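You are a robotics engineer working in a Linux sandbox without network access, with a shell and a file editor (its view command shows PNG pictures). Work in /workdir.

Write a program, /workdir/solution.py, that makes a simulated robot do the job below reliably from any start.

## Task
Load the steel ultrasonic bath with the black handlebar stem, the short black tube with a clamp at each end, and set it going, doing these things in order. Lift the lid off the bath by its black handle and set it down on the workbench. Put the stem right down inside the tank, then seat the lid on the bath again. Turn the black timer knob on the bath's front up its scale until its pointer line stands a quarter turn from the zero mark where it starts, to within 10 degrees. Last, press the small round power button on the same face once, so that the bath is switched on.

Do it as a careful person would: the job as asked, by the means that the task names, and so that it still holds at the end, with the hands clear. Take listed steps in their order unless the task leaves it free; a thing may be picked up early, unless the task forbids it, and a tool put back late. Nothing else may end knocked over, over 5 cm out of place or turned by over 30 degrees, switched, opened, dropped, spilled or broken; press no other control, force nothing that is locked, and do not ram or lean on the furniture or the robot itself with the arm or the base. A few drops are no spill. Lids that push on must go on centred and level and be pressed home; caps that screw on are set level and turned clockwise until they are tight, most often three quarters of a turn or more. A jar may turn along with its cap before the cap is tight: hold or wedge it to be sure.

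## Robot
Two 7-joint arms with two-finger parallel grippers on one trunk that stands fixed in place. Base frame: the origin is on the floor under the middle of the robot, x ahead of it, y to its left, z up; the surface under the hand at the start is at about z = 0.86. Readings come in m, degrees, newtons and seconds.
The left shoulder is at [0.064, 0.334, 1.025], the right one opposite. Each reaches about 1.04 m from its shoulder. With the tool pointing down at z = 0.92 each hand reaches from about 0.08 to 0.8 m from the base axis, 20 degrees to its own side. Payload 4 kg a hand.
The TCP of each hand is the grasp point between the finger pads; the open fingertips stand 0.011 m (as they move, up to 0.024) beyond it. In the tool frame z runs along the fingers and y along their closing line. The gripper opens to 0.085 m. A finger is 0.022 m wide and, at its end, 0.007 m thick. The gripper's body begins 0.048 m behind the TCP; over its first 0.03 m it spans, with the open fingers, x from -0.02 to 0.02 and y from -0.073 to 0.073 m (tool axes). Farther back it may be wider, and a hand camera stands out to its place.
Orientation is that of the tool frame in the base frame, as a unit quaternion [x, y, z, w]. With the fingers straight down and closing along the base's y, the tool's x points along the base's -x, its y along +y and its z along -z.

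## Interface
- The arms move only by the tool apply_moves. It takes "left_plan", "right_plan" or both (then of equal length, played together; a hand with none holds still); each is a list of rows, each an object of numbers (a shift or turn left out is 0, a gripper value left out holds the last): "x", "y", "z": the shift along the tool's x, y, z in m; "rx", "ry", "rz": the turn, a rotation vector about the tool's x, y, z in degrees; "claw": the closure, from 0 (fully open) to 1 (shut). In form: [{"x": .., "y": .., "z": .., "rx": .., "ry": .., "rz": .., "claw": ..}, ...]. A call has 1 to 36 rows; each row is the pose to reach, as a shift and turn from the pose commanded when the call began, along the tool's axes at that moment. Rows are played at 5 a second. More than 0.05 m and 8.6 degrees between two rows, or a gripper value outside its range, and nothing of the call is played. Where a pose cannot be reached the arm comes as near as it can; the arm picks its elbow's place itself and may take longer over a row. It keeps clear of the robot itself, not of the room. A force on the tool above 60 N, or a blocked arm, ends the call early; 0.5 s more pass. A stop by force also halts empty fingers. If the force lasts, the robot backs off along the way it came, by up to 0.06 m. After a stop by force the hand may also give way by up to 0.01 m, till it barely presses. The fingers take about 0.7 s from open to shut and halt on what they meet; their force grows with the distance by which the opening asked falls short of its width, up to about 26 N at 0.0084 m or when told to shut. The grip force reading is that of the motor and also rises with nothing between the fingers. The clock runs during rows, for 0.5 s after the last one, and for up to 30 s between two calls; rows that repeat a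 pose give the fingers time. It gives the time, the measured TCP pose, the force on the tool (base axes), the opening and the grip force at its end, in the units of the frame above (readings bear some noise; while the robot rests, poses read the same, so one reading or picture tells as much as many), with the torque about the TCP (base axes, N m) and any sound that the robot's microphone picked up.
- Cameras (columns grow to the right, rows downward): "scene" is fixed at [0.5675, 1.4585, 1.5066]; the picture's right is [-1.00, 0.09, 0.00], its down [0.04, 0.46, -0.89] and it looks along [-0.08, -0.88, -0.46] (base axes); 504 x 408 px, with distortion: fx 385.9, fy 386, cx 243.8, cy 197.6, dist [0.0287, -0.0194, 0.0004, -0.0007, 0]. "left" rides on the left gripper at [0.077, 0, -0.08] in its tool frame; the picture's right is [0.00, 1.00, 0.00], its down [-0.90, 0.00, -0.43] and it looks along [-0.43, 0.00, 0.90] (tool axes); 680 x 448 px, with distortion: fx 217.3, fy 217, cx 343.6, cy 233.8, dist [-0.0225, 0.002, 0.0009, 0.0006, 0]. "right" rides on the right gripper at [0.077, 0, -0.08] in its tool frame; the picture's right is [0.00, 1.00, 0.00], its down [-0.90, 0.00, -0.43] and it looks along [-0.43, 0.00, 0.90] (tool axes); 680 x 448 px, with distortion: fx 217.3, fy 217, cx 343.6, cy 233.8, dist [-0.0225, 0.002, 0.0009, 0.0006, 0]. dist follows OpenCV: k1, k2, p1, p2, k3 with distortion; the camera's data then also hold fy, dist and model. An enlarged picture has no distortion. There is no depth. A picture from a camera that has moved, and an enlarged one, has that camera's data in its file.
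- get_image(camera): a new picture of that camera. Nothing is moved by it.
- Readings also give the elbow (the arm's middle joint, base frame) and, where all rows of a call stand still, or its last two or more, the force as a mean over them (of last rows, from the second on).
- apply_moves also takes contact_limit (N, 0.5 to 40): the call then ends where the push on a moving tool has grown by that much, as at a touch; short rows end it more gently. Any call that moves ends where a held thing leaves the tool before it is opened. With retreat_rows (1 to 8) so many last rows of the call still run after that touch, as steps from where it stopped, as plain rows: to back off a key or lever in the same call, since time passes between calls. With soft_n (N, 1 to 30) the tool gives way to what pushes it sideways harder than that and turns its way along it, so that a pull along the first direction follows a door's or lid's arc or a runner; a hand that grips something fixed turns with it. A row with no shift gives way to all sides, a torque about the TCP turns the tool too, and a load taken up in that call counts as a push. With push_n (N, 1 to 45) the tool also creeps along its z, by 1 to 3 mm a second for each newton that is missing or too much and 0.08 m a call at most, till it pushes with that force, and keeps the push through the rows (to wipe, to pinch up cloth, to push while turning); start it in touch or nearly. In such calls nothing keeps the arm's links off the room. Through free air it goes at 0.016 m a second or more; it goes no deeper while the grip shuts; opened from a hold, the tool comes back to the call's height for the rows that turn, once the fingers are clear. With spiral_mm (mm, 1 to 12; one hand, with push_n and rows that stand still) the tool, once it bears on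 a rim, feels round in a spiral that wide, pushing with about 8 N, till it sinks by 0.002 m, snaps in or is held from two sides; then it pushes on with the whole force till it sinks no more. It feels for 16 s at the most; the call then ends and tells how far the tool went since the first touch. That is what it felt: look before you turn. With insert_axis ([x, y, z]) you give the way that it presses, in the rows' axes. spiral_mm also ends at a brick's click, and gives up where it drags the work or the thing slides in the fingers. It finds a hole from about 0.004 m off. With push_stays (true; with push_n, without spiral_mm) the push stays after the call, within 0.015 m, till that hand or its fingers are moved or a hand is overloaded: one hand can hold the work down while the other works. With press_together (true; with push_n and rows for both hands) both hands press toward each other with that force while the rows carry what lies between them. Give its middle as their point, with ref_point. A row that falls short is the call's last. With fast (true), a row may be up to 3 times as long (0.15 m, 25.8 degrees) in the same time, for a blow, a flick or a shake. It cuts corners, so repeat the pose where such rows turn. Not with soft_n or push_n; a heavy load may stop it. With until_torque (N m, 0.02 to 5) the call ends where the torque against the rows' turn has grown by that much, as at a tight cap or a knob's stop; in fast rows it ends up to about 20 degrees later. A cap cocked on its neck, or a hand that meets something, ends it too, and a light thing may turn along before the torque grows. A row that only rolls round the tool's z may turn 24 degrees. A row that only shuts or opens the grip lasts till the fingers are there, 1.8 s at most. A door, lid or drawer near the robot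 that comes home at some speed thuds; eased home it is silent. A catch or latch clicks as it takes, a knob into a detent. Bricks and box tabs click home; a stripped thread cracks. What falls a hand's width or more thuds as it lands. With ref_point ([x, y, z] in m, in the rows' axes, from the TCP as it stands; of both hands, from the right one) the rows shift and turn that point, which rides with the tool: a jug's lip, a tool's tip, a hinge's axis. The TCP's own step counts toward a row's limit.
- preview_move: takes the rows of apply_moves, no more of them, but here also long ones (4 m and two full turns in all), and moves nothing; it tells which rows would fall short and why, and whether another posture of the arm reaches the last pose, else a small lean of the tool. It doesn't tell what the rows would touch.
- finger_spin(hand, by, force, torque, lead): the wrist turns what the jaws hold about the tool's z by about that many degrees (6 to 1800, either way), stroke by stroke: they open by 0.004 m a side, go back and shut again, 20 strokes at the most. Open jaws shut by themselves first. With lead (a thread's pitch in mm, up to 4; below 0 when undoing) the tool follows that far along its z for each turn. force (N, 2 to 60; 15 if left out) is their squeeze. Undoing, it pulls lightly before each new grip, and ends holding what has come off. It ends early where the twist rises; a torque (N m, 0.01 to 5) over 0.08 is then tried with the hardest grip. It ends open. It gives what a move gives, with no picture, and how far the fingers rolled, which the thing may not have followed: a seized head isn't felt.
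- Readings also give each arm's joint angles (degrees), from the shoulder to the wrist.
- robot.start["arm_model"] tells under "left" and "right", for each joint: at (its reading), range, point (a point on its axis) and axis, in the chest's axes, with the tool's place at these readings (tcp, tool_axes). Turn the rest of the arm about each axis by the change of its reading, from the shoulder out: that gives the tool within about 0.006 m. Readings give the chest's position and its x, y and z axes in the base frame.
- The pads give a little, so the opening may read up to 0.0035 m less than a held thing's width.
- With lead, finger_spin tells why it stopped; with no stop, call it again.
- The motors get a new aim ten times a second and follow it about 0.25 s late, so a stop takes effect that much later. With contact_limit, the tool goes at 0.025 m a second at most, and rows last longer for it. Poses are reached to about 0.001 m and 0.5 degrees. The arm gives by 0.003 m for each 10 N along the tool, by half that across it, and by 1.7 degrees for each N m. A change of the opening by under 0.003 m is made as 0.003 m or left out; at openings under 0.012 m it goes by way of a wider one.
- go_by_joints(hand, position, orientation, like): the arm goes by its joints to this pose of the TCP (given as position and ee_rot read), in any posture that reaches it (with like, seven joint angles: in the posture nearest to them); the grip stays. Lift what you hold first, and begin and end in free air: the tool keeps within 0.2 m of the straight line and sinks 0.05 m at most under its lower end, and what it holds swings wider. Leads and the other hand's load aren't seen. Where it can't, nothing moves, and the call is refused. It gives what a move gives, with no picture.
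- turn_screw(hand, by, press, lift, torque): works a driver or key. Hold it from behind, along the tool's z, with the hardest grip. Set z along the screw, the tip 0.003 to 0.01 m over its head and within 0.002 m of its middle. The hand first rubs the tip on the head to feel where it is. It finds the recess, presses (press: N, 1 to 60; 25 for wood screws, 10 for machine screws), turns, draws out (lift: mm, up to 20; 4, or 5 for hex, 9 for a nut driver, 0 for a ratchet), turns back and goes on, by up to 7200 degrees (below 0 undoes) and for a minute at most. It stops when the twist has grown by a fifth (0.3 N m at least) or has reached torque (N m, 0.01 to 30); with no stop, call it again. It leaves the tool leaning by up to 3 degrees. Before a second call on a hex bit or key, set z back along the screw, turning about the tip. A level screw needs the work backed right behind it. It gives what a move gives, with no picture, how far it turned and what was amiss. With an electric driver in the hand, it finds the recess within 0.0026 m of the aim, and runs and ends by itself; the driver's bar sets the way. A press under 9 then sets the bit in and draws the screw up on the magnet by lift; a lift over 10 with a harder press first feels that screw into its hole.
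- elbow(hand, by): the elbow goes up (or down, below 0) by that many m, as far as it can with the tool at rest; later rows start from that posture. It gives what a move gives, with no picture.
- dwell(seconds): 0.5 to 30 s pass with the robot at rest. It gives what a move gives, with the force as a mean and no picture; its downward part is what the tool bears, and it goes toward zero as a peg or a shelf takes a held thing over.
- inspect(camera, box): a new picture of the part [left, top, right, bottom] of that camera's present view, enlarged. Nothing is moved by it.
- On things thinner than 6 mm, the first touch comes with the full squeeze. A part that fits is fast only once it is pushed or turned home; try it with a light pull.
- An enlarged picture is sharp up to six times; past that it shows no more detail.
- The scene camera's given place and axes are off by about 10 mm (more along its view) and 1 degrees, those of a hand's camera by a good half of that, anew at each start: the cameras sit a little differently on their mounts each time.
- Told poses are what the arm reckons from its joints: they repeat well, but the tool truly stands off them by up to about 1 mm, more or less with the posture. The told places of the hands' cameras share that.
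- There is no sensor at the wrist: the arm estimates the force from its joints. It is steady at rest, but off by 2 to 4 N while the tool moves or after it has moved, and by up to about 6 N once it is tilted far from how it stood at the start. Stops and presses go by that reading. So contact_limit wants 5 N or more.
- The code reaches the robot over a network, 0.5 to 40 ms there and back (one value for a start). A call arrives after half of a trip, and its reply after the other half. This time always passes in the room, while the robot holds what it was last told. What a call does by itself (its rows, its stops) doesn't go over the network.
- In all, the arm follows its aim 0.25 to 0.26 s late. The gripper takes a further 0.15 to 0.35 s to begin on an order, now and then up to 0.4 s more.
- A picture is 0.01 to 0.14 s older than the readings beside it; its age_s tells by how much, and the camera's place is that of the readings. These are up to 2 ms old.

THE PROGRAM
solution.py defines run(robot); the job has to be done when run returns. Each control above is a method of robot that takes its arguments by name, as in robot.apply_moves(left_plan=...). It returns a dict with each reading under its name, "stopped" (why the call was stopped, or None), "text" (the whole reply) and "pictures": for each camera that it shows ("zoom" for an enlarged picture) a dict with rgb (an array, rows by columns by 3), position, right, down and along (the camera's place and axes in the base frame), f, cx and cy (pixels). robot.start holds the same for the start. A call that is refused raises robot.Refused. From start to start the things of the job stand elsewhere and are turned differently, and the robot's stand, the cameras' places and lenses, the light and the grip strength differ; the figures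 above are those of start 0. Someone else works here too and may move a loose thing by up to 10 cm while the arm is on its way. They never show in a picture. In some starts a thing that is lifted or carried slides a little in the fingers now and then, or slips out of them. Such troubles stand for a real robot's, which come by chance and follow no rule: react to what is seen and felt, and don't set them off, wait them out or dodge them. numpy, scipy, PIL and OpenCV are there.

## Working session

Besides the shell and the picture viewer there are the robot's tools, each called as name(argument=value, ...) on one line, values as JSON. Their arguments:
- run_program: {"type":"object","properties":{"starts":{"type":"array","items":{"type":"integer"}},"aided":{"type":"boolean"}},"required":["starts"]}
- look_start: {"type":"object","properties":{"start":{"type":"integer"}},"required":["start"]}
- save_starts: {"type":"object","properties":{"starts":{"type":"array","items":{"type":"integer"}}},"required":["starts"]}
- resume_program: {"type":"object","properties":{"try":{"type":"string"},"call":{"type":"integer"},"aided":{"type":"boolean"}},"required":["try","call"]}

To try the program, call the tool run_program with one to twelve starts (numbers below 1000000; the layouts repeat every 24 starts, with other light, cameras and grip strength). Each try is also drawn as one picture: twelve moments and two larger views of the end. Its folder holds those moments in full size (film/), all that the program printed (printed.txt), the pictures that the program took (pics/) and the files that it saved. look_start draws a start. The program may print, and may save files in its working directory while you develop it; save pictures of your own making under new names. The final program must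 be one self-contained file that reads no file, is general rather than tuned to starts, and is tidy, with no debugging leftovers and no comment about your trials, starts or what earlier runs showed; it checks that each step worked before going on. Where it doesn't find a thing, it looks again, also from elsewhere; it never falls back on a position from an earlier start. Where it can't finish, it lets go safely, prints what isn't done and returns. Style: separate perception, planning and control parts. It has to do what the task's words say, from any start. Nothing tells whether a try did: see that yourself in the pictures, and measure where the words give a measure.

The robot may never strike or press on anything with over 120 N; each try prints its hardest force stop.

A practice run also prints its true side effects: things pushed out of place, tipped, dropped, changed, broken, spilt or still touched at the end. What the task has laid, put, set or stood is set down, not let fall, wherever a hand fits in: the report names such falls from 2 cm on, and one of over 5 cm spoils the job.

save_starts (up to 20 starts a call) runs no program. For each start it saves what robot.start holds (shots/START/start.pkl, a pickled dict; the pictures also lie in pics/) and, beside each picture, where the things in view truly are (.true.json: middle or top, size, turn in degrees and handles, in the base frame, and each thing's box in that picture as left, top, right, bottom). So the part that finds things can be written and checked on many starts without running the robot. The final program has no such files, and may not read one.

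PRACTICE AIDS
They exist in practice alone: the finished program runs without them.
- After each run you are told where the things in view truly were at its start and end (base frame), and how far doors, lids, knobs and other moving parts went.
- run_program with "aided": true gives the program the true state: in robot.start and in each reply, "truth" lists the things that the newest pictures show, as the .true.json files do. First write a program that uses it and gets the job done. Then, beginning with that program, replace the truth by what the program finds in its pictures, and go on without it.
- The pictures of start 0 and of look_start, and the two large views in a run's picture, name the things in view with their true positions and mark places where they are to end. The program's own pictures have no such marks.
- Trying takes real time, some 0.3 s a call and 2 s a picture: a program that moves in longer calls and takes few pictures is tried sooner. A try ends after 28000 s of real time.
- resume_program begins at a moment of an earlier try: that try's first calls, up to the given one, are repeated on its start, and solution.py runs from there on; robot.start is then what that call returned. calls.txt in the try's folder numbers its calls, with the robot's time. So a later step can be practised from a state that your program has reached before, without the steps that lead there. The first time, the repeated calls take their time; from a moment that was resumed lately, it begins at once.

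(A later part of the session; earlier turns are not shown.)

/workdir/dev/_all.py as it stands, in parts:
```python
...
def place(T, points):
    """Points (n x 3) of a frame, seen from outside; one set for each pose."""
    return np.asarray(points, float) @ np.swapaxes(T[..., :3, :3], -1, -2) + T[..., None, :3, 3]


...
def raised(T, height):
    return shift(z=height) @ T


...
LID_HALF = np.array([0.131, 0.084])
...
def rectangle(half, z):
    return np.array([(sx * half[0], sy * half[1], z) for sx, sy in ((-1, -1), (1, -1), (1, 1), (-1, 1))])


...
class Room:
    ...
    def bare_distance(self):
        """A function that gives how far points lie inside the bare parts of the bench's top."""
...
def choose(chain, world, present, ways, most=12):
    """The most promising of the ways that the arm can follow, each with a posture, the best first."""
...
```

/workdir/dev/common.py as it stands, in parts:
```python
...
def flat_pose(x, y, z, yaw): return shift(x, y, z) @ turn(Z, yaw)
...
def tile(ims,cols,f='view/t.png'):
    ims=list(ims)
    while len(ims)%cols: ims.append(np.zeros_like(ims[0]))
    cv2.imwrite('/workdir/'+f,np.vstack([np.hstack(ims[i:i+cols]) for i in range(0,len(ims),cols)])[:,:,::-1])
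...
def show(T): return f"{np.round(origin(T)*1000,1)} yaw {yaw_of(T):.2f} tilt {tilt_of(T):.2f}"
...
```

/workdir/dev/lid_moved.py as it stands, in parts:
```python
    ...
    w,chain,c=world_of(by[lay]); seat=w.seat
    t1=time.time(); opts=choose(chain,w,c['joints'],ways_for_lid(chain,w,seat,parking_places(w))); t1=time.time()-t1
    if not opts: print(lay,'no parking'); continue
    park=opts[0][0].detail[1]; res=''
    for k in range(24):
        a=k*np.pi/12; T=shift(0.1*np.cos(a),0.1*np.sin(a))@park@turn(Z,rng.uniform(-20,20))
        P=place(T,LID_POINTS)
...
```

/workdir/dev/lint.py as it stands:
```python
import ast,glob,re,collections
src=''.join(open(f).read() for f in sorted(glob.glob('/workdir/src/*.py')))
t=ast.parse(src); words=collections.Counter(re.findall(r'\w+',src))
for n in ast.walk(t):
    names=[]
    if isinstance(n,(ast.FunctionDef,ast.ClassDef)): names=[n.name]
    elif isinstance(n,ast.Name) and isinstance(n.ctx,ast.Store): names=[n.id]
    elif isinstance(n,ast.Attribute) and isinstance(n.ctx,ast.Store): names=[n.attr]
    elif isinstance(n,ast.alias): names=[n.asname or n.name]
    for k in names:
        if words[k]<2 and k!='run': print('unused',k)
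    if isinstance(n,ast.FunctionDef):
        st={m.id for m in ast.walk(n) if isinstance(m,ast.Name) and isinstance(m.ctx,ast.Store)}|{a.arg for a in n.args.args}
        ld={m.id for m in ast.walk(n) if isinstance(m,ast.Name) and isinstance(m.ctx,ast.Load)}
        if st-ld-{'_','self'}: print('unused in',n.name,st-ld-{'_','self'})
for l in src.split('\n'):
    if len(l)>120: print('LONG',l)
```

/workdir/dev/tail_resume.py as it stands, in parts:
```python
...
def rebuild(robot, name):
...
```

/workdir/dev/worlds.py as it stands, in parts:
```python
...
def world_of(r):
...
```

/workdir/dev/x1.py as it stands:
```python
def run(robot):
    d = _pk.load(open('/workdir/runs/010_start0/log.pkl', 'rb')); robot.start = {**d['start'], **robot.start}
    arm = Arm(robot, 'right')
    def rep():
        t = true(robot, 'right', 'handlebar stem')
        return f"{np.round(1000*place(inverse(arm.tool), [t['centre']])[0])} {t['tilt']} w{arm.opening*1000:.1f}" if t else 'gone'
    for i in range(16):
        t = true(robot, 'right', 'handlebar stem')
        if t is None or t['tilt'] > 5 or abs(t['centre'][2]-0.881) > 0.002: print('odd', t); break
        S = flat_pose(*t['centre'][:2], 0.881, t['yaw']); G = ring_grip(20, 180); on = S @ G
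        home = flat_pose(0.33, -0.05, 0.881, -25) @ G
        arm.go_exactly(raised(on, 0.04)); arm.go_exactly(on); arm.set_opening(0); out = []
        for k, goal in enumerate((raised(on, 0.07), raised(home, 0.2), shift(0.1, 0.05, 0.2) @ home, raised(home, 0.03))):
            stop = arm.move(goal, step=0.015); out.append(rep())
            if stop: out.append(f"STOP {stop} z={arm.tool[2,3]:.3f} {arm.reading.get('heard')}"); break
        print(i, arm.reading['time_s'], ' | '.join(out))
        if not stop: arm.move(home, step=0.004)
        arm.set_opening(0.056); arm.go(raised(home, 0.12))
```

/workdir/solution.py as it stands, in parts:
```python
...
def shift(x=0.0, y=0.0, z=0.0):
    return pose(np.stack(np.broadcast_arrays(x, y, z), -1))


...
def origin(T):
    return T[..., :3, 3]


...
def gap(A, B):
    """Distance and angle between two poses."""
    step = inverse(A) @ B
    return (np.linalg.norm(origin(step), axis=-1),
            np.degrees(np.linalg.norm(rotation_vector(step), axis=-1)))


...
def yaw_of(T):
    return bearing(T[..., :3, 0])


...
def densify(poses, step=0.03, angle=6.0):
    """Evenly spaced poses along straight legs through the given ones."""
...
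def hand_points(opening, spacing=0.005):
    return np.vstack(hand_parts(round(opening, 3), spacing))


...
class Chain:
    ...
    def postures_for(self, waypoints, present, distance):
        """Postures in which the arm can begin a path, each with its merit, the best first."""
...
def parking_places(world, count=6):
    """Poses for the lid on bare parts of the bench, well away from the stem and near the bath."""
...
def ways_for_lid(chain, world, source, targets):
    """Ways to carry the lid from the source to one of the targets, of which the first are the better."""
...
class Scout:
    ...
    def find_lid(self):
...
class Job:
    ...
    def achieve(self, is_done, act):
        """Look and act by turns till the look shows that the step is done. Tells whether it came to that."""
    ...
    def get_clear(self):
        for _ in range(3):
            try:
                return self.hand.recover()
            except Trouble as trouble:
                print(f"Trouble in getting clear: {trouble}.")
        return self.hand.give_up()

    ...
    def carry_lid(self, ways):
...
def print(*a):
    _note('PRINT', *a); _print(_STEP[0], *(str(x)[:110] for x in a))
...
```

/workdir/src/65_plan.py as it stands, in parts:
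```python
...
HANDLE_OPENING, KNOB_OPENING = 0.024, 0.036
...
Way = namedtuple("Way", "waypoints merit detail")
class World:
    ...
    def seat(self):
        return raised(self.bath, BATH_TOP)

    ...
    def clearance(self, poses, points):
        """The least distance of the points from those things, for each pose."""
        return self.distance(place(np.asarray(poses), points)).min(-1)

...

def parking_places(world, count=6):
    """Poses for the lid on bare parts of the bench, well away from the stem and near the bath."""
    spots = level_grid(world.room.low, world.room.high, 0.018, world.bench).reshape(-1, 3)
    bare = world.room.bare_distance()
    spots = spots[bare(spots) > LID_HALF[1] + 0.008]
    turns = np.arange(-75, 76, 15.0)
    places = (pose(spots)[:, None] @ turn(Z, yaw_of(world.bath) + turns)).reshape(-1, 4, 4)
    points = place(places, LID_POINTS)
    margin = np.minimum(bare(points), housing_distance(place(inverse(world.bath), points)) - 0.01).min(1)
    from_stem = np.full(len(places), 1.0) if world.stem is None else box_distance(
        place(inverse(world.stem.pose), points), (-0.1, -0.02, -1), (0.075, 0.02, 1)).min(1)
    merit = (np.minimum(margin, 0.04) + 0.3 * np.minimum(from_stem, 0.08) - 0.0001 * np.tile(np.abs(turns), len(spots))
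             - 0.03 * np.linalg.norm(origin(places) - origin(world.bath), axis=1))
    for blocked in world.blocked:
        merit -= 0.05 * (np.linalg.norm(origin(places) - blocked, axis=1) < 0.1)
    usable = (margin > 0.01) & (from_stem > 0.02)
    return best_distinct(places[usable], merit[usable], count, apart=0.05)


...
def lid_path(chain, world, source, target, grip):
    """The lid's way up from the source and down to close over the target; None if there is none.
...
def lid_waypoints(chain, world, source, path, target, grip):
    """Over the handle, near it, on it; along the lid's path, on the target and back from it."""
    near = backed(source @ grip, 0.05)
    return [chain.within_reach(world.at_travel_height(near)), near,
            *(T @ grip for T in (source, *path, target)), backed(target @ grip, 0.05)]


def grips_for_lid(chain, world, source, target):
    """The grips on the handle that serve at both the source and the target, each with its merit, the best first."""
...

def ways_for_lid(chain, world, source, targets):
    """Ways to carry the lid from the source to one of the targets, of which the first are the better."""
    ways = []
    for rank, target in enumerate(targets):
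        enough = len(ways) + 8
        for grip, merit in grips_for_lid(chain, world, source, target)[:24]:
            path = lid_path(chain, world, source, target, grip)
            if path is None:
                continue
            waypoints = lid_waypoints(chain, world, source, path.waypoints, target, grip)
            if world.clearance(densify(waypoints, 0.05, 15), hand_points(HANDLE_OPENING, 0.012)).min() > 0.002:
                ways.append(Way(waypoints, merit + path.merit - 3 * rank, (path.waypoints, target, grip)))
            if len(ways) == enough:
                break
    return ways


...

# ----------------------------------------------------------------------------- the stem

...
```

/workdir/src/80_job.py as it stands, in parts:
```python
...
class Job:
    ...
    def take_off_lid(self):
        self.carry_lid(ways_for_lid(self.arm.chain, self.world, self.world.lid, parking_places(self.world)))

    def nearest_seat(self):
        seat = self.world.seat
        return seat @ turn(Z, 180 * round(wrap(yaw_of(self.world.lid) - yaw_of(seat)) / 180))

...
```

run_program(starts=[83,80,79,93,89,97])

```text
start 83: the program ran to its end; ended at 330 s after 177 calls; force stops 0; side effects: none; picture: runs/039_start83/film.png
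truly, at the start (base frame, m): bath lid middle [0.733, -0.238, 1.056], turned -136.0 degrees; plywood workbench top [0.65, 0.45, 0.86], turned -90.0 degrees; handlebar stem middle [0.388, -0.048, 0.881], turned -3.0 degrees; ultrasonic bath middle [0.733, -0.238, 0.95], turned -136.0 degrees; ultrasonic bath timer knob middle [0.642, -0.192, 0.892], turned to 0.0 degrees (shut 0.0, open 270.0); ultrasonic bath power button middle [0.603, -0.239, 0.886], slid to -0.0 (shut 0.0, open 0.002); thickness gauge plunger middle [0.4, -0.22, 1.01], slid to -0.0 (shut 0.0, open 0.03); thickness gauge power button middle [0.38, -0.242, 0.955], slid to -0.0 (shut 0.0, open 0.003); feeler arm middle [0.551, -0.48, 1.025], turned to 105.0 degrees (shut -3.0, open 105.0); run-out handwheel middle [0.367, -0.484, 0.895], turned to 60.0 degrees (shut 0.0, open 360.0)
truly, at the end (base frame, m): bath lid middle [0.73, -0.238, 1.056], turned -136.0 degrees; plywood workbench top [0.65, 0.45, 0.86], turned -90.0 degrees; handlebar stem middle [0.734, -0.239, 0.941], turned -133.0 degrees; ultrasonic bath middle [0.733, -0.238, 0.95], turned -136.0 degrees; ultrasonic bath timer knob middle [0.642, -0.192, 0.892], turned to 90.1 degrees (shut 0.0, open 270.0); ultrasonic bath power button middle [0.603, -0.239, 0.886], slid to -0.0 (shut 0.0, open 0.002); thickness gauge plunger middle [0.4, -0.22, 1.01], slid to -0.0 (shut 0.0, open 0.03); shock pump handle middle [1.0, -0.08, 1.102], slid to 0.0 (shut 0.0, open 0.09); glazed brake pad middle [0.4, 0.52, 0.862], turned -90.0 degrees; thickness gauge power button middle [0.38, -0.242, 0.955], slid to -0.0 (shut 0.0, open 0.003); worn out brake pad middle [0.4, 0.45, 0.862], turned -90.0 degrees; nail brush middle [0.3, 0.35, 0.877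], turned 0.0 degrees; feeler arm middle [0.551, -0.48, 1.025], turned to 105.0 degrees (shut -3.0, open 105.0); spray bottle trigger middle [0.98, 0.109, 1.085], turned to -0.0 degrees (shut 0.0, open 20.0)
truly, parts that move: ultrasonic bath timer knob turns from 0 (shut) to 270 (open) degrees: 0 at the start, 0 to 90.2 on the way, 90.1 at the end; ultrasonic bath power button slides from 0 (shut) to 2 (open) mm: -0 at the start, -0 to -0 on the way, -0 at the end; thickness gauge plunger slides from 0 (shut) to 30 (open) mm: -0 at the start, -0 to -0 on the way, -0 at the end; thickness gauge power button slides from 0 (shut) to 3 (open) mm: -0 at the start, -0 to -0 on the way, -0 at the end; feeler arm turns from -3 (shut) to 105 (open) degrees: 105 at the start, 105 to 105 on the way, 105 at the end; run-out handwheel turns from 0 (shut) to 360 (open) degrees: 60 at the start, 60 to 60 on the way, 60 at the end; run-out zero button slides from 0 (shut) to 3 (open) mm: -0 at the start, -0 to -0 on the way, -0 at the end; shock pump handle slides from 0 (shut) to 90 (open) mm: 0 at the start, 0 to 0 on the way, 0 at the end
bath_is_on The job is done.

start 80: the program ran to its end; ended at 344 s after 175 calls; force stops 0; side effects: none; picture: runs/039_start80/film.png
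truly, at the start (base frame, m): bath lid middle [0.783, -0.264, 1.056], turned -134.0 degrees; plywood workbench top [0.65, 0.35, 0.86], turned -90.0 degrees; handlebar stem middle [0.356, -0.1, 0.881], turned 122.0 degrees; ultrasonic bath middle [0.783, -0.264, 0.95], turned -134.0 degrees; ultrasonic bath timer knob middle [0.69, -0.222, 0.892], turned to 0.0 degrees (shut 0.0, open 270.0); ultrasonic bath power button middle [0.652, -0.271, 0.886], slid to -0.0 (shut 0.0, open 0.002); thickness gauge plunger middle [0.4, -0.32, 1.01], slid to -0.0 (shut 0.0, open 0.03); thickness gauge power button middle [0.38, -0.342, 0.955], slid to -0.0 (shut 0.0, open 0.003); nail brush middle [0.3, 0.25, 0.877], turned 0.0 degrees; brake rotor middle [0.566, 0.175, 0.861], turned -90.0 degrees
truly, at the end (base frame, m): bath lid middle [0.783, -0.264, 1.056], turned -134.0 degrees; plywood workbench top [0.65, 0.35, 0.86], turned -90.0 degrees; handlebar stem middle [0.766, -0.287, 0.941], turned 79.0 degrees; ultrasonic bath middle [0.783, -0.264, 0.95], turned -134.0 degrees; ultrasonic bath timer knob middle [0.69, -0.222, 0.892], turned to 89.7 degrees (shut 0.0, open 270.0); ultrasonic bath power button middle [0.652, -0.271, 0.886], slid to -0.0 (shut 0.0, open 0.002); shock pump handle middle [1.0, -0.18, 1.102], slid to 0.0 (shut 0.0, open 0.09); thickness gauge plunger middle [0.4, -0.32, 1.01], slid to -0.0 (shut 0.0, open 0.03); spray bottle trigger middle [0.98, 0.009, 1.085], turned to -0.0 degrees (shut 0.0, open 20.0); glazed brake pad middle [0.4, 0.42, 0.862], turned -90.0 degrees; worn out brake pad middle [0.4, 0.35, 0.862], turned -90.0 degrees; spray bottle middle [0.98, -0.028, 0.995], turned -90.0 degrees; thickness gauge power button middle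 [0.38, -0.342, 0.955], slid to -0.0 (shut 0.0, open 0.003); sponge middle [0.5, 0.65, 0.876]; nail brush middle [0.3, 0.25, 0.877], turned 0.0 degrees
truly, parts that move: ultrasonic bath timer knob turns from 0 (shut) to 270 (open) degrees: 0 at the start, 0 to 89.7 on the way, 89.7 at the end; ultrasonic bath power button slides from 0 (shut) to 2 (open) mm: -0 at the start, -0 to -0 on the way, -0 at the end; thickness gauge plunger slides from 0 (shut) to 30 (open) mm: -0 at the start, -0 to -0 on the way, -0 at the end; thickness gauge power button slides from 0 (shut) to 3 (open) mm: -0 at the start, -0 to -0 on the way, -0 at the end; feeler arm turns from -3 (shut) to 105 (open) degrees: 105 at the start, 105 to 105 on the way, 105 at the end; run-out handwheel turns from 0 (shut) to 360 (open) degrees: 60 at the start, 60 to 60 on the way, 60 at the end; run-out zero button slides from 0 (shut) to 3 (open) mm: -0 at the start, -0 to -0 on the way, -0 at the end; shock pump handle slides from 0 (shut) to 90 (open) mm: 0 at the start, 0 to 0 on the way, 0 at the end
bath_is_on The job is done.

start 79: the program ran to its end; ended at 334 s after 175 calls; force stops 0; side effects: none; picture: runs/039_start79/film.png
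truly, at the start (base frame, m): bath lid middle [0.761, -0.292, 1.056], turned -138.0 degrees; plywood workbench top [0.7, 0.4, 0.86], turned -90.0 degrees; handlebar stem middle [0.315, -0.096, 0.881], turned 18.0 degrees; ultrasonic bath middle [0.761, -0.292, 0.95], turned -138.0 degrees; ultrasonic bath timer knob middle [0.671, -0.244, 0.892], turned to 0.0 degrees (shut 0.0, open 270.0); ultrasonic bath power button middle [0.63, -0.289, 0.886], slid to -0.0 (shut 0.0, open 0.002); thickness gauge plunger middle [0.45, -0.27, 1.01], slid to -0.0 (shut 0.0, open 0.03); thickness gauge power button middle [0.43, -0.292, 0.955], slid to -0.0 (shut 0.0, open 0.003); nail brush middle [0.35, 0.3, 0.877], turned 0.0 degrees
truly, at the end (base frame, m): bath lid middle [0.76, -0.291, 1.056], turned -137.0 degrees; plywood workbench top [0.7, 0.4, 0.86], turned -90.0 degrees; handlebar stem middle [0.762, -0.285, 0.941], turned -130.0 degrees; ultrasonic bath middle [0.761, -0.292, 0.95], turned -138.0 degrees; ultrasonic bath timer knob middle [0.671, -0.244, 0.892], turned to 90.2 degrees (shut 0.0, open 270.0); ultrasonic bath power button middle [0.63, -0.289, 0.886], slid to -0.0 (shut 0.0, open 0.002); thickness gauge plunger middle [0.45, -0.27, 1.01], slid to -0.0 (shut 0.0, open 0.03); thickness gauge power button middle [0.43, -0.292, 0.955], slid to -0.0 (shut 0.0, open 0.003); glazed brake pad middle [0.45, 0.47, 0.862], turned -90.0 degrees; shock pump handle middle [1.05, -0.13, 1.102], slid to 0.0 (shut 0.0, open 0.09); worn out brake pad middle [0.45, 0.4, 0.862], turned -90.0 degrees; nail brush middle [0.35, 0.3, 0.877], turned 0.0 degrees; feeler arm middle [0.601, -0.53, 1.025], turned to 105.0 degrees (shut -3.0, open 105.0); spray bottle trigger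 middle [1.03, 0.059, 1.085], turned to -0.0 degrees (shut 0.0, open 20.0)
truly, parts that move: ultrasonic bath timer knob turns from 0 (shut) to 270 (open) degrees: 0 at the start, 0 to 90.3 on the way, 90.2 at the end; ultrasonic bath power button slides from 0 (shut) to 2 (open) mm: -0 at the start, -0 to -0 on the way, -0 at the end; thickness gauge plunger slides from 0 (shut) to 30 (open) mm: -0 at the start, -0 to -0 on the way, -0 at the end; thickness gauge power button slides from 0 (shut) to 3 (open) mm: -0 at the start, -0 to -0 on the way, -0 at the end; feeler arm turns from -3 (shut) to 105 (open) degrees: 105 at the start, 105 to 105 on the way, 105 at the end; run-out handwheel turns from 0 (shut) to 360 (open) degrees: 60 at the start, 60 to 60 on the way, 60 at the end; run-out zero button slides from 0 (shut) to 3 (open) mm: -0 at the start, -0 to -0 on the way, -0 at the end; shock pump handle slides from 0 (shut) to 90 (open) mm: 0 at the start, 0 to 0 on the way, 0 at the end
bath_is_on The job is done.

start 93: the program ran to its end; ended at 346 s after 174 calls; force stops 0; side effects: none; picture: runs/039_start93/film.png
truly, at the start (base frame, m): bath lid middle [0.806, -0.166, 1.056], turned -129.0 degrees; plywood workbench top [0.7, 0.4, 0.86], turned -90.0 degrees; handlebar stem middle [0.387, -0.069, 0.881], turned -33.0 degrees; ultrasonic bath middle [0.806, -0.166, 0.95], turned -129.0 degrees; ultrasonic bath timer knob middle [0.71, -0.131, 0.892], turned to 0.0 degrees (shut 0.0, open 270.0); thickness gauge plunger middle [0.45, -0.27, 1.01], slid to -0.0 (shut 0.0, open 0.03); thickness gauge power button middle [0.43, -0.292, 0.955], slid to -0.0 (shut 0.0, open 0.003); nail brush middle [0.35, 0.3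, 0.877], turned 0.0 degrees
truly, at the end (base frame, m): bath lid middle [0.808, -0.164, 1.056], turned -129.0 degrees; plywood workbench top [0.7, 0.4, 0.86], turned -90.0 degrees; handlebar stem middle [0.82, -0.154, 0.941], turned -113.0 degrees; ultrasonic bath middle [0.806, -0.166, 0.95], turned -129.0 degrees; ultrasonic bath timer knob middle [0.71, -0.131, 0.892], turned to 90.1 degrees (shut 0.0, open 270.0); ultrasonic bath power button middle [0.677, -0.181, 0.886], slid to -0.0 (shut 0.0, open 0.002); thickness gauge plunger middle [0.45, -0.27, 1.01], slid to -0.0 (shut 0.0, open 0.03); thickness gauge power button middle [0.43, -0.292, 0.955], slid to -0.0 (shut 0.0, open 0.003); glazed brake pad middle [0.45, 0.47, 0.862], turned -90.0 degrees; shock pump handle middle [1.05, -0.13, 1.102], slid to 0.0 (shut 0.0, open 0.09); worn out brake pad middle [0.45, 0.4, 0.862], turned -90.0 degrees; nail brush middle [0.35, 0.3, 0.877], turned 0.0 degrees; spray bottle trigger middle [1.03, 0.059, 1.085], turned to -0.0 degrees (shut 0.0, open 20.0)
truly, parts that move: ultrasonic bath timer knob turns from 0 (shut) to 270 (open) degrees: 0 at the start, 0 to 90.1 on the way, 90.1 at the end; thickness gauge plunger slides from 0 (shut) to 30 (open) mm: -0 at the start, -0 to -0 on the way, -0 at the end; thickness gauge power button slides from 0 (shut) to 3 (open) mm: -0 at the start, -0 to -0 on the way, -0 at the end; feeler arm turns from -3 (shut) to 105 (open) degrees: 105 at the start, 105 to 105 on the way, 105 at the end; run-out handwheel turns from 0 (shut) to 360 (open) degrees: 60 at the start, 60 to 60 on the way, 60 at the end; ultrasonic bath power button slides from 0 (shut) to 2 (open) mm: -0 at the start, -0 to -0 on the way, -0 at the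 end; run-out zero button slides from 0 (shut) to 3 (open) mm: -0 at the start, -0 to -0 on the way, -0 at the end; shock pump handle slides from 0 (shut) to 90 (open) mm: 0 at the start, 0 to 0 on the way, 0 at the end
bath_is_on The job is done.

start 89: the program ran to its end; ended at 384 s after 196 calls; force stops 0; side effects: none; picture: runs/039_start89/film.png
truly, at the start (base frame, m): bath lid middle [0.747, -0.285, 1.056], turned -88.0 degrees; plywood workbench top [0.7, 0.45, 0.86], turned -90.0 degrees; handlebar stem middle [0.394, -0.084, 0.881], turned -113.0 degrees; ultrasonic bath middle [0.747, -0.285, 0.95], turned -88.0 degrees; ultrasonic bath timer knob middle [0.652, -0.322, 0.892], turned to 0.0 degrees (shut 0.0, open 270.0); ultrasonic bath power button middle [0.66, -0.382, 0.886], slid to -0.0 (shut 0.0, open 0.002); thickness gauge plunger middle [0.45, -0.22, 1.01], slid to -0.0 (shut 0.0, open 0.03); thickness gauge power button middle [0.43, -0.242, 0.955], slid to -0.0 (shut 0.0, open 0.003)
truly, at the end (base frame, m): bath lid middle [0.746, -0.285, 1.056], turned -87.0 degrees; plywood workbench top [0.7, 0.45, 0.86], turned -90.0 degrees; handlebar stem middle [0.756, -0.276, 0.941], turned -123.0 degrees; ultrasonic bath middle [0.747, -0.285, 0.95], turned -88.0 degrees; ultrasonic bath timer knob middle [0.652, -0.322, 0.892], turned to 90.2 degrees (shut 0.0, open 270.0); ultrasonic bath power button middle [0.66, -0.383, 0.886], slid to -0.0 (shut 0.0, open 0.002); feeler arm middle [0.601, -0.48, 1.025], turned to 105.0 degrees (shut -3.0, open 105.0); thickness gauge plunger middle [0.45, -0.22, 1.01], slid to -0.0 (shut 0.0, open 0.03); thickness gauge power button middle [0.43, -0.242, 0.955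], slid to -0.0 (shut 0.0, open 0.003); run-out zero button middle [0.57, -0.588, 0.96], slid to -0.0 (shut 0.0, open 0.003); run-out handwheel middle [0.417, -0.484, 0.895], turned to 60.0 degrees (shut 0.0, open 360.0); nail brush middle [0.35, 0.35, 0.877], turned 0.0 degrees; glazed brake pad middle [0.45, 0.52, 0.862], turned -90.0 degrees; worn out brake pad middle [0.45, 0.45, 0.862], turned -90.0 degrees; greasy sprocket middle [0.73, -0.57, 0.861], turned -90.0 degrees
truly, parts that move: ultrasonic bath timer knob turns from 0 (shut) to 270 (open) degrees: 0 at the start, 0 to 91.7 on the way, 90.2 at the end; ultrasonic bath power button slides from 0 (shut) to 2 (open) mm: -0 at the start, -0 to -0 on the way, -0 at the end; thickness gauge plunger slides from 0 (shut) to 30 (open) mm: -0 at the start, -0 to -0 on the way, -0 at the end; thickness gauge power button slides from 0 (shut) to 3 (open) mm: -0 at the start, -0 to -0 on the way, -0 at the end; feeler arm turns from -3 (shut) to 105 (open) degrees: 105 at the start, 105 to 105 on the way, 105 at the end; run-out handwheel turns from 0 (shut) to 360 (open) degrees: 60 at the start, 60 to 60 on the way, 60 at the end; run-out zero button slides from 0 (shut) to 3 (open) mm: -0 at the start, -0 to -0 on the way, -0 at the end; shock pump handle slides from 0 (shut) to 90 (open) mm: 0 at the start, 0 to 0 on the way, 0 at the end
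load_stem Trouble: the stem is no longer where it was.
bath_is_on The job is done.

start 97: the program ran to its end; ended at 333 s after 174 calls; force stops 0; side effects: none; picture: runs/039_start97/film.png
truly, at the start (base frame, m): bath lid middle [0.866, -0.255, 1.056], turned -110.0 degrees; plywood workbench top [0.7, 0.4, 0.86], turned -90.0 degrees; handlebar stem middle [0.442, -0.08, 0.881], turned 26.0 degrees; ultrasonic bath middle [0.866, -0.255, 0.95], turned -110.0 degrees; ultrasonic bath timer knob middle [0.764, -0.254, 0.892], turned to 0.0 degrees (shut 0.0, open 270.0); thickness gauge plunger middle [0.45, -0.27, 1.01], slid to -0.0 (shut 0.0, open 0.03); thickness gauge power button middle [0.43, -0.292, 0.955], slid to -0.0 (shut 0.0, open 0.003)
truly, at the end (base frame, m): bath lid middle [0.866, -0.256, 1.056], turned -109.0 degrees; plywood workbench top [0.7, 0.4, 0.86], turned -90.0 degrees; handlebar stem middle [0.864, -0.273, 0.941], turned 108.0 degrees; ultrasonic bath middle [0.866, -0.255, 0.95], turned -110.0 degrees; ultrasonic bath timer knob middle [0.764, -0.254, 0.892], turned to 90.0 degrees (shut 0.0, open 270.0); ultrasonic bath power button middle [0.749, -0.313, 0.886], slid to -0.0 (shut 0.0, open 0.002); thickness gauge plunger middle [0.45, -0.27, 1.01], slid to -0.0 (shut 0.0, open 0.03); shock pump handle middle [1.05, -0.13, 1.102], slid to 0.0 (shut 0.0, open 0.09); glazed brake pad middle [0.45, 0.47, 0.862], turned -90.0 degrees; thickness gauge power button middle [0.43, -0.292, 0.955], slid to -0.0 (shut 0.0, open 0.003); spray bottle trigger middle [1.03, 0.059, 1.085], turned to -0.0 degrees (shut 0.0, open 20.0); worn out brake pad middle [0.45, 0.4, 0.862], turned -90.0 degrees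; nail brush middle [0.35, 0.3, 0.877], turned 0.0 degrees; feeler arm middle [0.601, -0.53, 1.025], turned to 105.0 degrees (shut -3.0, open 105.0); spray bottle middle [1.03, 0.022, 0.995], turned -90.0 degrees
truly, parts that move: ultrasonic bath timer knob turns from 0 (shut) to 270 (open) degrees: 0 at the start, 0 to 92.1 on the way, 90 at the end; thickness gauge plunger slides from 0 (shut) to 30 (open) mm: -0 at the start, -0 to -0 on the way, -0 at the end; thickness gauge power button slides from 0 (shut) to 3 (open) mm: -0 at the start, -0 to -0 on the way, -0 at the end; feeler arm turns from -3 (shut) to 105 (open) degrees: 105 at the start, 105 to 105 on the way, 105 at the end; run-out zero button slides from 0 (shut) to 3 (open) mm: -0 at the start, -0 to -0 on the way, -0 at the end; run-out handwheel turns from 0 (shut) to 360 (open) degrees: 60 at the start, 60 to 60 on the way, 60 at the end; ultrasonic bath power button slides from 0 (shut) to 2 (open) mm: -0 at the start, -0 to -0 on the way, -0 at the end; shock pump handle slides from 0 (shut) to 90 (open) mm: 0 at the start, 0 to 0 on the way, 0 at the end
bath_is_on The job is done.
```

```bash
cd /workdir && grep -h "STEP\|way to carry the lid" runs/039_start93/notes.txt | cut -c1-150 | head -12; cat > dev/exp_stop.py <<'E'


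def run(robot):
    job, d = rebuild(robot, '039_start93')
    w, arm = job.world, job.arm
    w.lid = shift(0.6, 0.0, w.bench)
    print('lid', origin(job.scout.find_lid()), yaw_of(w.lid))
    places = [T for T in parking_places(w) if gap(T, w.lid)[0] > 0.05]
    job.carry_lid(ways_for_lid(arm.chain, w, w.lid, places))
    print('aimed', origin(w.lid), yaw_of(w.lid))
    print('seen', origin(job.scout.find_lid()), yaw_of(w.lid))
    print(job.achieve(job.lid_is_seated, job.seat_lid))
    job.get_clear()
E
cat src/*.py dev/tail_resume.py dev/exp_stop.py > solution.py
```

```text
STEP lid_is_off 32.1 calls 21
STEP take_off_lid 57.9 calls 25
    way to carry the lid: 40 ways, merit 26.9, end [562.5 -51.9 938.2] y-48.1 t148.5 [   5.   43.   -1.   24.  -14.   85. -134.] 
STEP lid_is_off 95.5 calls 47
STEP stem_is_in 104.9 calls 54
STEP load_stem 110.5 calls 59
STEP stem_is_in 161.0 calls 80
STEP lid_is_seated 171.7 calls 87
STEP seat_lid 180.2 calls 92
    way to carry the lid: 8 ways, merit 18.4, end [ 777.  -170.1 1121.9] y-122.2 t152.0 [ 10.  26. -11.  54. -20.  88. -71.] 
STEP lid_is_seated 218.3 calls 113
STEP timer_is_set 226.6 calls 120
```

resume_program(try="039_start93", call=87)

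```text
start 93: the program crashed; ended at 193 s after 7 calls; force stops 0; side effects: none; picture: runs/040_start93/film.png
truly, at the start (base frame, m): bath lid middle [0.806, -0.166, 1.056], turned -129.0 degrees; plywood workbench top [0.7, 0.4, 0.86], turned -90.0 degrees; handlebar stem middle [0.387, -0.069, 0.881], turned -33.0 degrees; ultrasonic bath middle [0.806, -0.166, 0.95], turned -129.0 degrees; ultrasonic bath timer knob middle [0.71, -0.131, 0.892], turned to 0.0 degrees (shut 0.0, open 270.0); thickness gauge plunger middle [0.45, -0.27, 1.01], slid to -0.0 (shut 0.0, open 0.03); thickness gauge power button middle [0.43, -0.292, 0.955], slid to -0.0 (shut 0.0, open 0.003); nail brush middle [0.35, 0.3, 0.877], turned 0.0 degrees
truly, at the end (base frame, m): bath lid middle [0.551, -0.021, 0.876], turned -53.0 degrees; plywood workbench top [0.7, 0.4, 0.86], turned -90.0 degrees; handlebar stem middle [0.82, -0.154, 0.941], turned -113.0 degrees; ultrasonic bath middle [0.806, -0.166, 0.95], turned -129.0 degrees; ultrasonic bath timer knob middle [0.71, -0.131, 0.892], turned to 0.0 degrees (shut 0.0, open 270.0); brake rotor middle [0.616, 0.225, 0.861], turned -90.0 degrees; thickness gauge plunger middle [0.45, -0.27, 1.01], slid to -0.0 (shut 0.0, open 0.03); glazed brake pad middle [0.45, 0.47, 0.862], turned -90.0 degrees; worn out brake pad middle [0.45, 0.4, 0.862], turned -90.0 degrees; nail brush middle [0.35, 0.3, 0.877], turned 0.0 degrees; thickness gauge power button middle [0.43, -0.292, 0.955], slid to -0.0 (shut 0.0, open 0.003)
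truly, parts that move: ultrasonic bath timer knob turns from 0 (shut) to 270 (open) degrees: 0 at the start, 0 to 0 on the way, 0 at the end; thickness gauge plunger slides from 0 (shut) to 30 (open) mm: -0 at the start, -0 to -0 on the way, -0 at the end; thickness gauge power button slides from 0 (shut) to 3 (open) mm: -0 at the start, -0 to -0 on the way, -0 at the end; feeler arm turns from -3 (shut) to 105 (open) degrees: 105 at the start, 105 to 105 on the way, 105 at the end; run-out handwheel turns from 0 (shut) to 360 (open) degrees: 60 at the start, 60 to 60 on the way, 60 at the end; run-out zero button slides from 0 (shut) to 3 (open) mm: -0 at the start, -0 to -0 on the way, -0 at the end; shock pump handle slides from 0 (shut) to 90 (open) mm: 0 at the start, 0 to 0 on the way, 0 at the end; spray bottle trigger turns from 0 (shut) to 20 (open) degrees: -0 at the start, -0 to -0 on the way, -0 at the end
lid [ 0.5518 -0.0224  0.8607] -53.63565748181989
Traceback (most recent call last):
  File "solution.py", line 2100, in run
    job.carry_lid(ways_for_lid(arm.chain, w, w.lid, places))
    ~~~~~~~~~~~~~^^^^^^^^^^^^^^^^^^^^^^^^^^^^^^^^^^^^^^^^^^^
  File "solution.py", line 1957, in carry_lid
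    way = hand.begin(ways, "carry the lid")
  File "solution.py", line 1612, in begin
    raise MapTrouble(f"the arm has no way to {purpose}")
<run_path>.MapTrouble: the arm has no way to carry the lid
```

```bash
cd /workdir/dev && python - <<'E'
from worlds import *
w,chain,c=world_of('039_start93'); w.lid=flat_pose(0.5518,-0.0224,w.bench,-53.6)
for label_,stem in (('stem on bench',w.stem),('stem in tank',w.stem._replace(pose=raised(w.bath,0.08)))):
    w.stem=stem; print(label_)
    for T in parking_places(w):
        ways=ways_for_lid(chain,w,w.lid,[T]); print('  ',show(T),len(ways),len(choose(chain,w,c['joints'],ways)))
bare=w.room.bare_distance()(w.room.top)
im=np.dstack([np.clip(bare*2500,0,255)]*3).astype(np.uint8); im[bare==0]=(120,0,0)
def px(P): return ((np.asarray(P)[..., :2]-w.room.low)/w.room.FINE)[..., ::-1].astype(np.int32)
for T in (w.lid,w.bath): cv2.polylines(im,[px(place(T,rectangle(LID_HALF,0)))],True,(0,255,0),1)
tile([im[::-1,::-1]],1)
E
```

```text
stem on bench
   [552.  -22.3 860.7] yaw -54.26 tilt 0.00 8 0
   [426.   67.7 860.7] yaw 155.74 tilt 0.00 8 0
   [588.  -94.3 860.7] yaw -114.26 tilt 0.00 8 0
   [498.   49.7 860.7] yaw -54.26 tilt 0.00 8 0
   [462.  103.7 860.7] yaw -54.26 tilt 0.00 8 0
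stem in tank
   [426.   67.7 860.7] yaw 155.74 tilt 0.00 8 0
   [552.  -22.3 860.7] yaw -54.26 tilt 0.00 8 0
   [588.  -94.3 860.7] yaw -114.26 tilt 0.00 8 0
   [498.   49.7 860.7] yaw -54.26 tilt 0.00 8 0
   [462.  103.7 860.7] yaw -54.26 tilt 0.00 8 0
```

View /workdir/view/t.png

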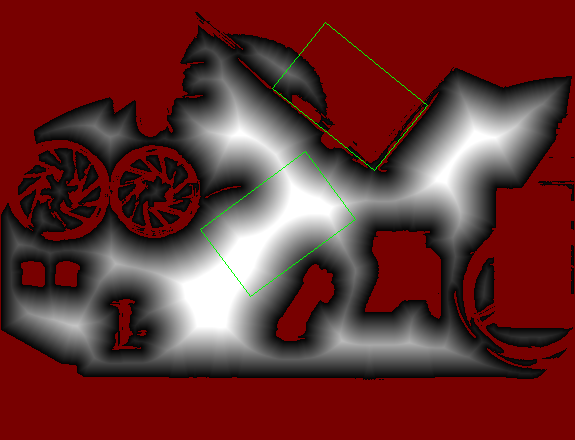

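```bash
cd /workdir && python - <<'E'
p='src/65_plan.py'
s=open(p).read()
a=s.index('def ways_for_lid('); b=s.index('# ----------------------------------------------------------------------------- the stem')
s=s[:a]+'''def ways_between(chain, world, present, source, target):
    """The few best ways in which the arm can carry the lid from the source to the target."""
    ways, hand = [], hand_points(HANDLE_OPENING, 0.012)
    for grip, merit in grips_for_lid(chain, world, source, target)[:60]:
        path = lid_path(chain, world, source, target, grip)
        if path is None:
            continue
        waypoints = lid_waypoints(chain, world, source, path.waypoints, target, grip)
        if (world.clearance(densify(waypoints, 0.05, 15), hand).min() > 0.002
                and chain.postures_for(waypoints, present, world.distance)):
            ways.append(Way(waypoints, merit + path.merit, (path.waypoints, target, grip)))
        if len(ways) == 6:
            break
    return ways


def ways_to_park(chain, world, present, seat):
    """Ways to carry the lid to the best few places on the bench from which it can go back to its seat."""
    ways = []
    for rank, target in enumerate(parking_places(world)):
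        there = ways_between(chain, world, present, world.lid, target)
        if there and ways_between(chain, world, present, target, seat):
            ways += [way._replace(merit=way.merit - 3 * rank) for way in there]
        if len(ways) > 12:
            break
    return ways


def ways_to_seat(chain, world, present, seat):
    """Ways to carry the lid to its seat or, where no one grip serves for that, first to a better place on the bench."""
    return ways_between(chain, world, present, world.lid, seat) or ways_to_park(chain, world, present, seat)


'''+s[b:]
s=s.replace("def parking_places(world, count=6):","def parking_places(world, count=8):")
open(p,'w').write(s)
p='src/80_job.py'
s=open(p).read()
s=s.replace("ways_for_lid(self.arm.chain, self.world, self.world.lid, parking_places(self.world))","ways_to_park(self.arm.chain, self.world, self.arm.joints, self.nearest_seat())")
open(p,'w').write(s)
p='dev/lid_moved.py'
s=open(p).read()
s=s.replace("ways_for_lid(chain,w,seat,parking_places(w))","ways_to_park(chain,w,c['joints'],seat)").replace("range(24):\n        a=k*np.pi/12","range(16):\n        a=k*np.pi/8")
open(p,'w').write(s)
p='dev/exp_stop.py'
s=open(p).read()
s=s.replace("job.carry_lid(ways_for_lid(arm.chain, w, w.lid, places))","job.carry_lid(ways_between(arm.chain, w, arm.joints, w.lid, places[0]))")
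open(p,'w').write(s)
E
cd dev; python lint.py; (python lid_moved.py 0 > /tmp/a.txt 2>&1 & python lid_moved.py 1 > /tmp/b.txt 2>&1; wait); cat /tmp/a.txt /tmp/b.txt | cut -c1-170; cd ..; cat src/*.py dev/tail_resume.py dev/exp_stop.py > solution.py
```

```text
0 033_start48 [606.  -80.1 860. ] yaw -123.02 tilt reach 0.60 ..ooooooo....... 8.6s grip [-0.  -3.2 34.9] yaw 180.00 tilt 160.00
2 033_start50 [570.  -51.2 860.2] yaw -94.01 tilt  reach 0.58 ...ooooooo..o... 10.3s grip [-0.  -5.3 36. ] yaw 180.00 tilt 152.00
4 033_start52 [ 498.  -138.8  860.2] yaw -108.72 t reach 0.48 os...oooo....... 15.4s grip [ 1.5 -1.4 34.2] yaw -178.25 tilt 165.89
6 036_start78 [408.  653.6 860.1] yaw -19.53 tilt  reach 0.48 o....ooooooooooo 4.2s grip [-0.  -3.2 34.9] yaw 0.00 tilt 160.00
8 039_start80 [624.  -85.9 860.2] yaw -133.53 tilt reach 0.61 .o..oooooooo.... 8.8s grip [ 3.6  0.  32.2] yaw 180.00 tilt 150.00
11 039_start83 [678.   14.3 860. ] yaw -135.68 tilt reach 0.71 .o...oooooo..... 8.8s grip [ 2.3  0.  32.3] yaw 180.00 tilt 160.00
14 036_start86 [ 606.  -227.5  860.1] yaw -143.41 t reach 0.56 ..oooooooo.o.... 7.8s grip [ 1.5 -1.4 34.2] yaw -178.25 tilt 165.89
16 027_start16 [660.  -79.3 860. ] yaw -121.61 tilt reach 0.65 .ooo.ooooo.o.... 8.4s grip [ 3.3 -1.6 34.9] yaw -176.38 tilt 157.73
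18 027_start42 [552.  -97.2 859.9] yaw -89.23 tilt  reach 0.54 .....oooo....... 10.8s grip [-0.  -3.2 34.9] yaw 0.00 tilt 160.00
20 027_start20 [ 588.  -132.2  860.1] yaw -83.68 ti reach 0.56 ....oooo........ 8.5s grip [-0.  -5.3 36. ] yaw 0.00 tilt 152.00
22 027_start22 [ 624.  -168.7  859.8] yaw -94.51 ti reach 0.59 ....ooo....oo... 7.3s grip [-0.  -5.3 36. ] yaw 180.00 tilt 152.00
no way 0 of 80 260 s
1 039_start97 [696.  -56.6 859.8] yaw -109.85 tilt reach 0.69 ..o....ooo.oo... 12.0s grip [ 2.6 -8.5 37.7] yaw 5.92 tilt 142.82
3 033_start51 [516.   83.8 859.9] yaw -32.87 tilt  reach 0.62 .o..oooooooooo.. 10.2s grip [-0.  -5.3 36. ] yaw 0.00 tilt 152.00
5 033_start53 [498.  -46.6 860.2] yaw -89.96 tilt  reach 0.52 .o.....oo....... 11.2s grip [-0.  -3.2 34.9] yaw 0.00 tilt 160.00
7 039_start79 [642.  -76.1 860.2] yaw -137.49 tilt reach 0.63 ..ooooooo....... 9.2s grip [ 2.3  0.  32.3] yaw 180.00 tilt 160.00
9 038_start57 [678.  -95.2 859.9] yaw -83.18 tilt  reach 0.66 oo.....ooooo.... 9.7s grip [-0.  -7.6 36.5] yaw 0.00 tilt 144.00
13 032_start37 [ 660.  -135.7  860.4] yaw -105.06 t reach 0.63 ...oooooo...o... 11.1s grip [-0.  -7.6 36.5] yaw 0.00 tilt 144.00
15 036_start63 [ 606.  -102.6  860. ] yaw -122.44 t reach 0.59 ..oooooo........ 8.5s grip [-0.  -3.2 34.9] yaw 180.00 tilt 160.00
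17 039_start89 [606.   22.8 860. ] yaw -87.78 tilt  reach 0.65 oooo..oooo...... 8.1s grip [-0.  -3.2 34.9] yaw 180.00 tilt 160.00
19 036_start115 [534.  -26.7 860.1] yaw -167.30 tilt reach 0.56 ooooooooo......o 7.5s grip [-0.  -1.2 32.7] yaw 180.00 tilt 170.00
21 039_start93 [552.  -22.3 860.7] yaw -54.26 tilt  reach 0.58 .o.o.osooo...... 14.0s grip [ 5.2 -1.6 34.9] yaw -174.27 tilt 148.53
23 036_start71 [ 624.  -129.3  860.4] yaw -115.48 t reach 0.60 ..oooooo........ 7.9s grip [-0.  -5.3 36. ] yaw 180.00 tilt 152.00
no way 0 of 78 273 s
```

```bash
cd /workdir && ls && ls src dev && wc -l src/*.py && cat dev/exp_stop.py && cat dev/tail_resume.py
```

```text
cache
dev
pics
runs
shots
solution.py
src
src_v1
src_v2
src_v3
src_v4
src_v5
start0
view
dev:
_all.py
c18.npy
cam0.py
common.py
exp_stop.py
kin0.py
lid_moved.py
lint.py
lit_margin.py
mont.py
pics.py
stem_moved.py
sub.py
summ.py
t1.py
t10.py
t11.py
t12.py
t13.py
t14.py
t15.py
t2.py
t3.py
t4.py
t5.py
t6.py
t7.py
t8.py
t9.py
t_d.py
t_extra.py
t_front.py
t_h.py
t_held.py
t_held2.py
t_lid2.py
t_lid3.sh
t_map.py
t_mc.py
t_p2.py
t_p3.py
t_ptr.py
t_s.py
t_s2.py
t_stem.py
t_tank.py
t_tank2.py
t_tank3.py
t_tank4.py
t_x.py
tail_log.py
tail_resume.py
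tail_survey.py
tile.py
why57.py
why59.py
whystem.py
whyx.py
whyx2.py
worlds.py
x1.py
x2.py
xlib.py

src:
10_base.py
20_shapes.py
30_view.py
35_calib.py
40_match.py
50_things.py
55_room.py
60_kin.py
65_plan.py
70_arm.py
75_hand.py
78_scout.py
80_job.py
  147 src/10_base.py
  148 src/20_shapes.py
  108 src/30_view.py
   56 src/35_calib.py
  177 src/40_match.py
  204 src/50_things.py
   89 src/55_room.py
  101 src/60_kin.py
  418 src/65_plan.py
  138 src/70_arm.py
  134 src/75_hand.py
  172 src/78_scout.py
  184 src/80_job.py
 2076 total


def run(robot):
    job, d = rebuild(robot, '039_start93')
    w, arm = job.world, job.arm
    w.lid = shift(0.6, 0.0, w.bench)
    print('lid', origin(job.scout.find_lid()), yaw_of(w.lid))
    places = [T for T in parking_places(w) if gap(T, w.lid)[0] > 0.05]
    job.carry_lid(ways_between(arm.chain, w, arm.joints, w.lid, places[0]))
    print('aimed', origin(w.lid), yaw_of(w.lid))
    print('seen', origin(job.scout.find_lid()), yaw_of(w.lid))
    print(job.achieve(job.lid_is_seated, job.seat_lid))
    job.get_clear()


# ---- development only
import pickle as _pk, glob as _glob
def rebuild(robot, name):
    np.set_printoptions(precision=4, suppress=True, linewidth=200)
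    d = _pk.load(open(_glob.glob(f'/workdir/runs/{name}*/log.pkl')[0], 'rb'))
    now = dict(robot.start); robot.start = {**d['start'], **now}
    side = d['log'][-1]['side']; arm = Arm(robot, side); arm.mount.error = d['log'][-1]['error']
    S = [e for e in d['log'] if e['step'] == 'survey' and e['side'] == side][-8:]
    for e in S:
        if e['picture']['rgb'].ndim < 3: e['picture']['rgb'] = cv2.imdecode(e['picture']['rgb'], 1)
    views = [View(e['picture'], arm.mount, e['tool'], e['opening']) for e in S]
    room = Room(d['bench'], (0.12, d['bath'][1, 3] - 0.45), (1.0, d['bath'][1, 3] + 0.7))
    for v in views: room.add(v)
    world = World(room, d['bath'], []); world.lid = d['lid']
    stem = search_stem(views, Surface(d['bath'], 0.0), room.low, room.high)
    if stem.score > 0.55: world.note_stem(stem)
    return Job(Scout(Hand(arm, world), Lens(views[-1], S[-1]['tool']))), d
def true(robot, side, name):
    t = robot.get_image(camera=side)['truth']; t = t['things'] if isinstance(t, dict) else t
    return next((x for x in t if x['name'] == name), None)
```

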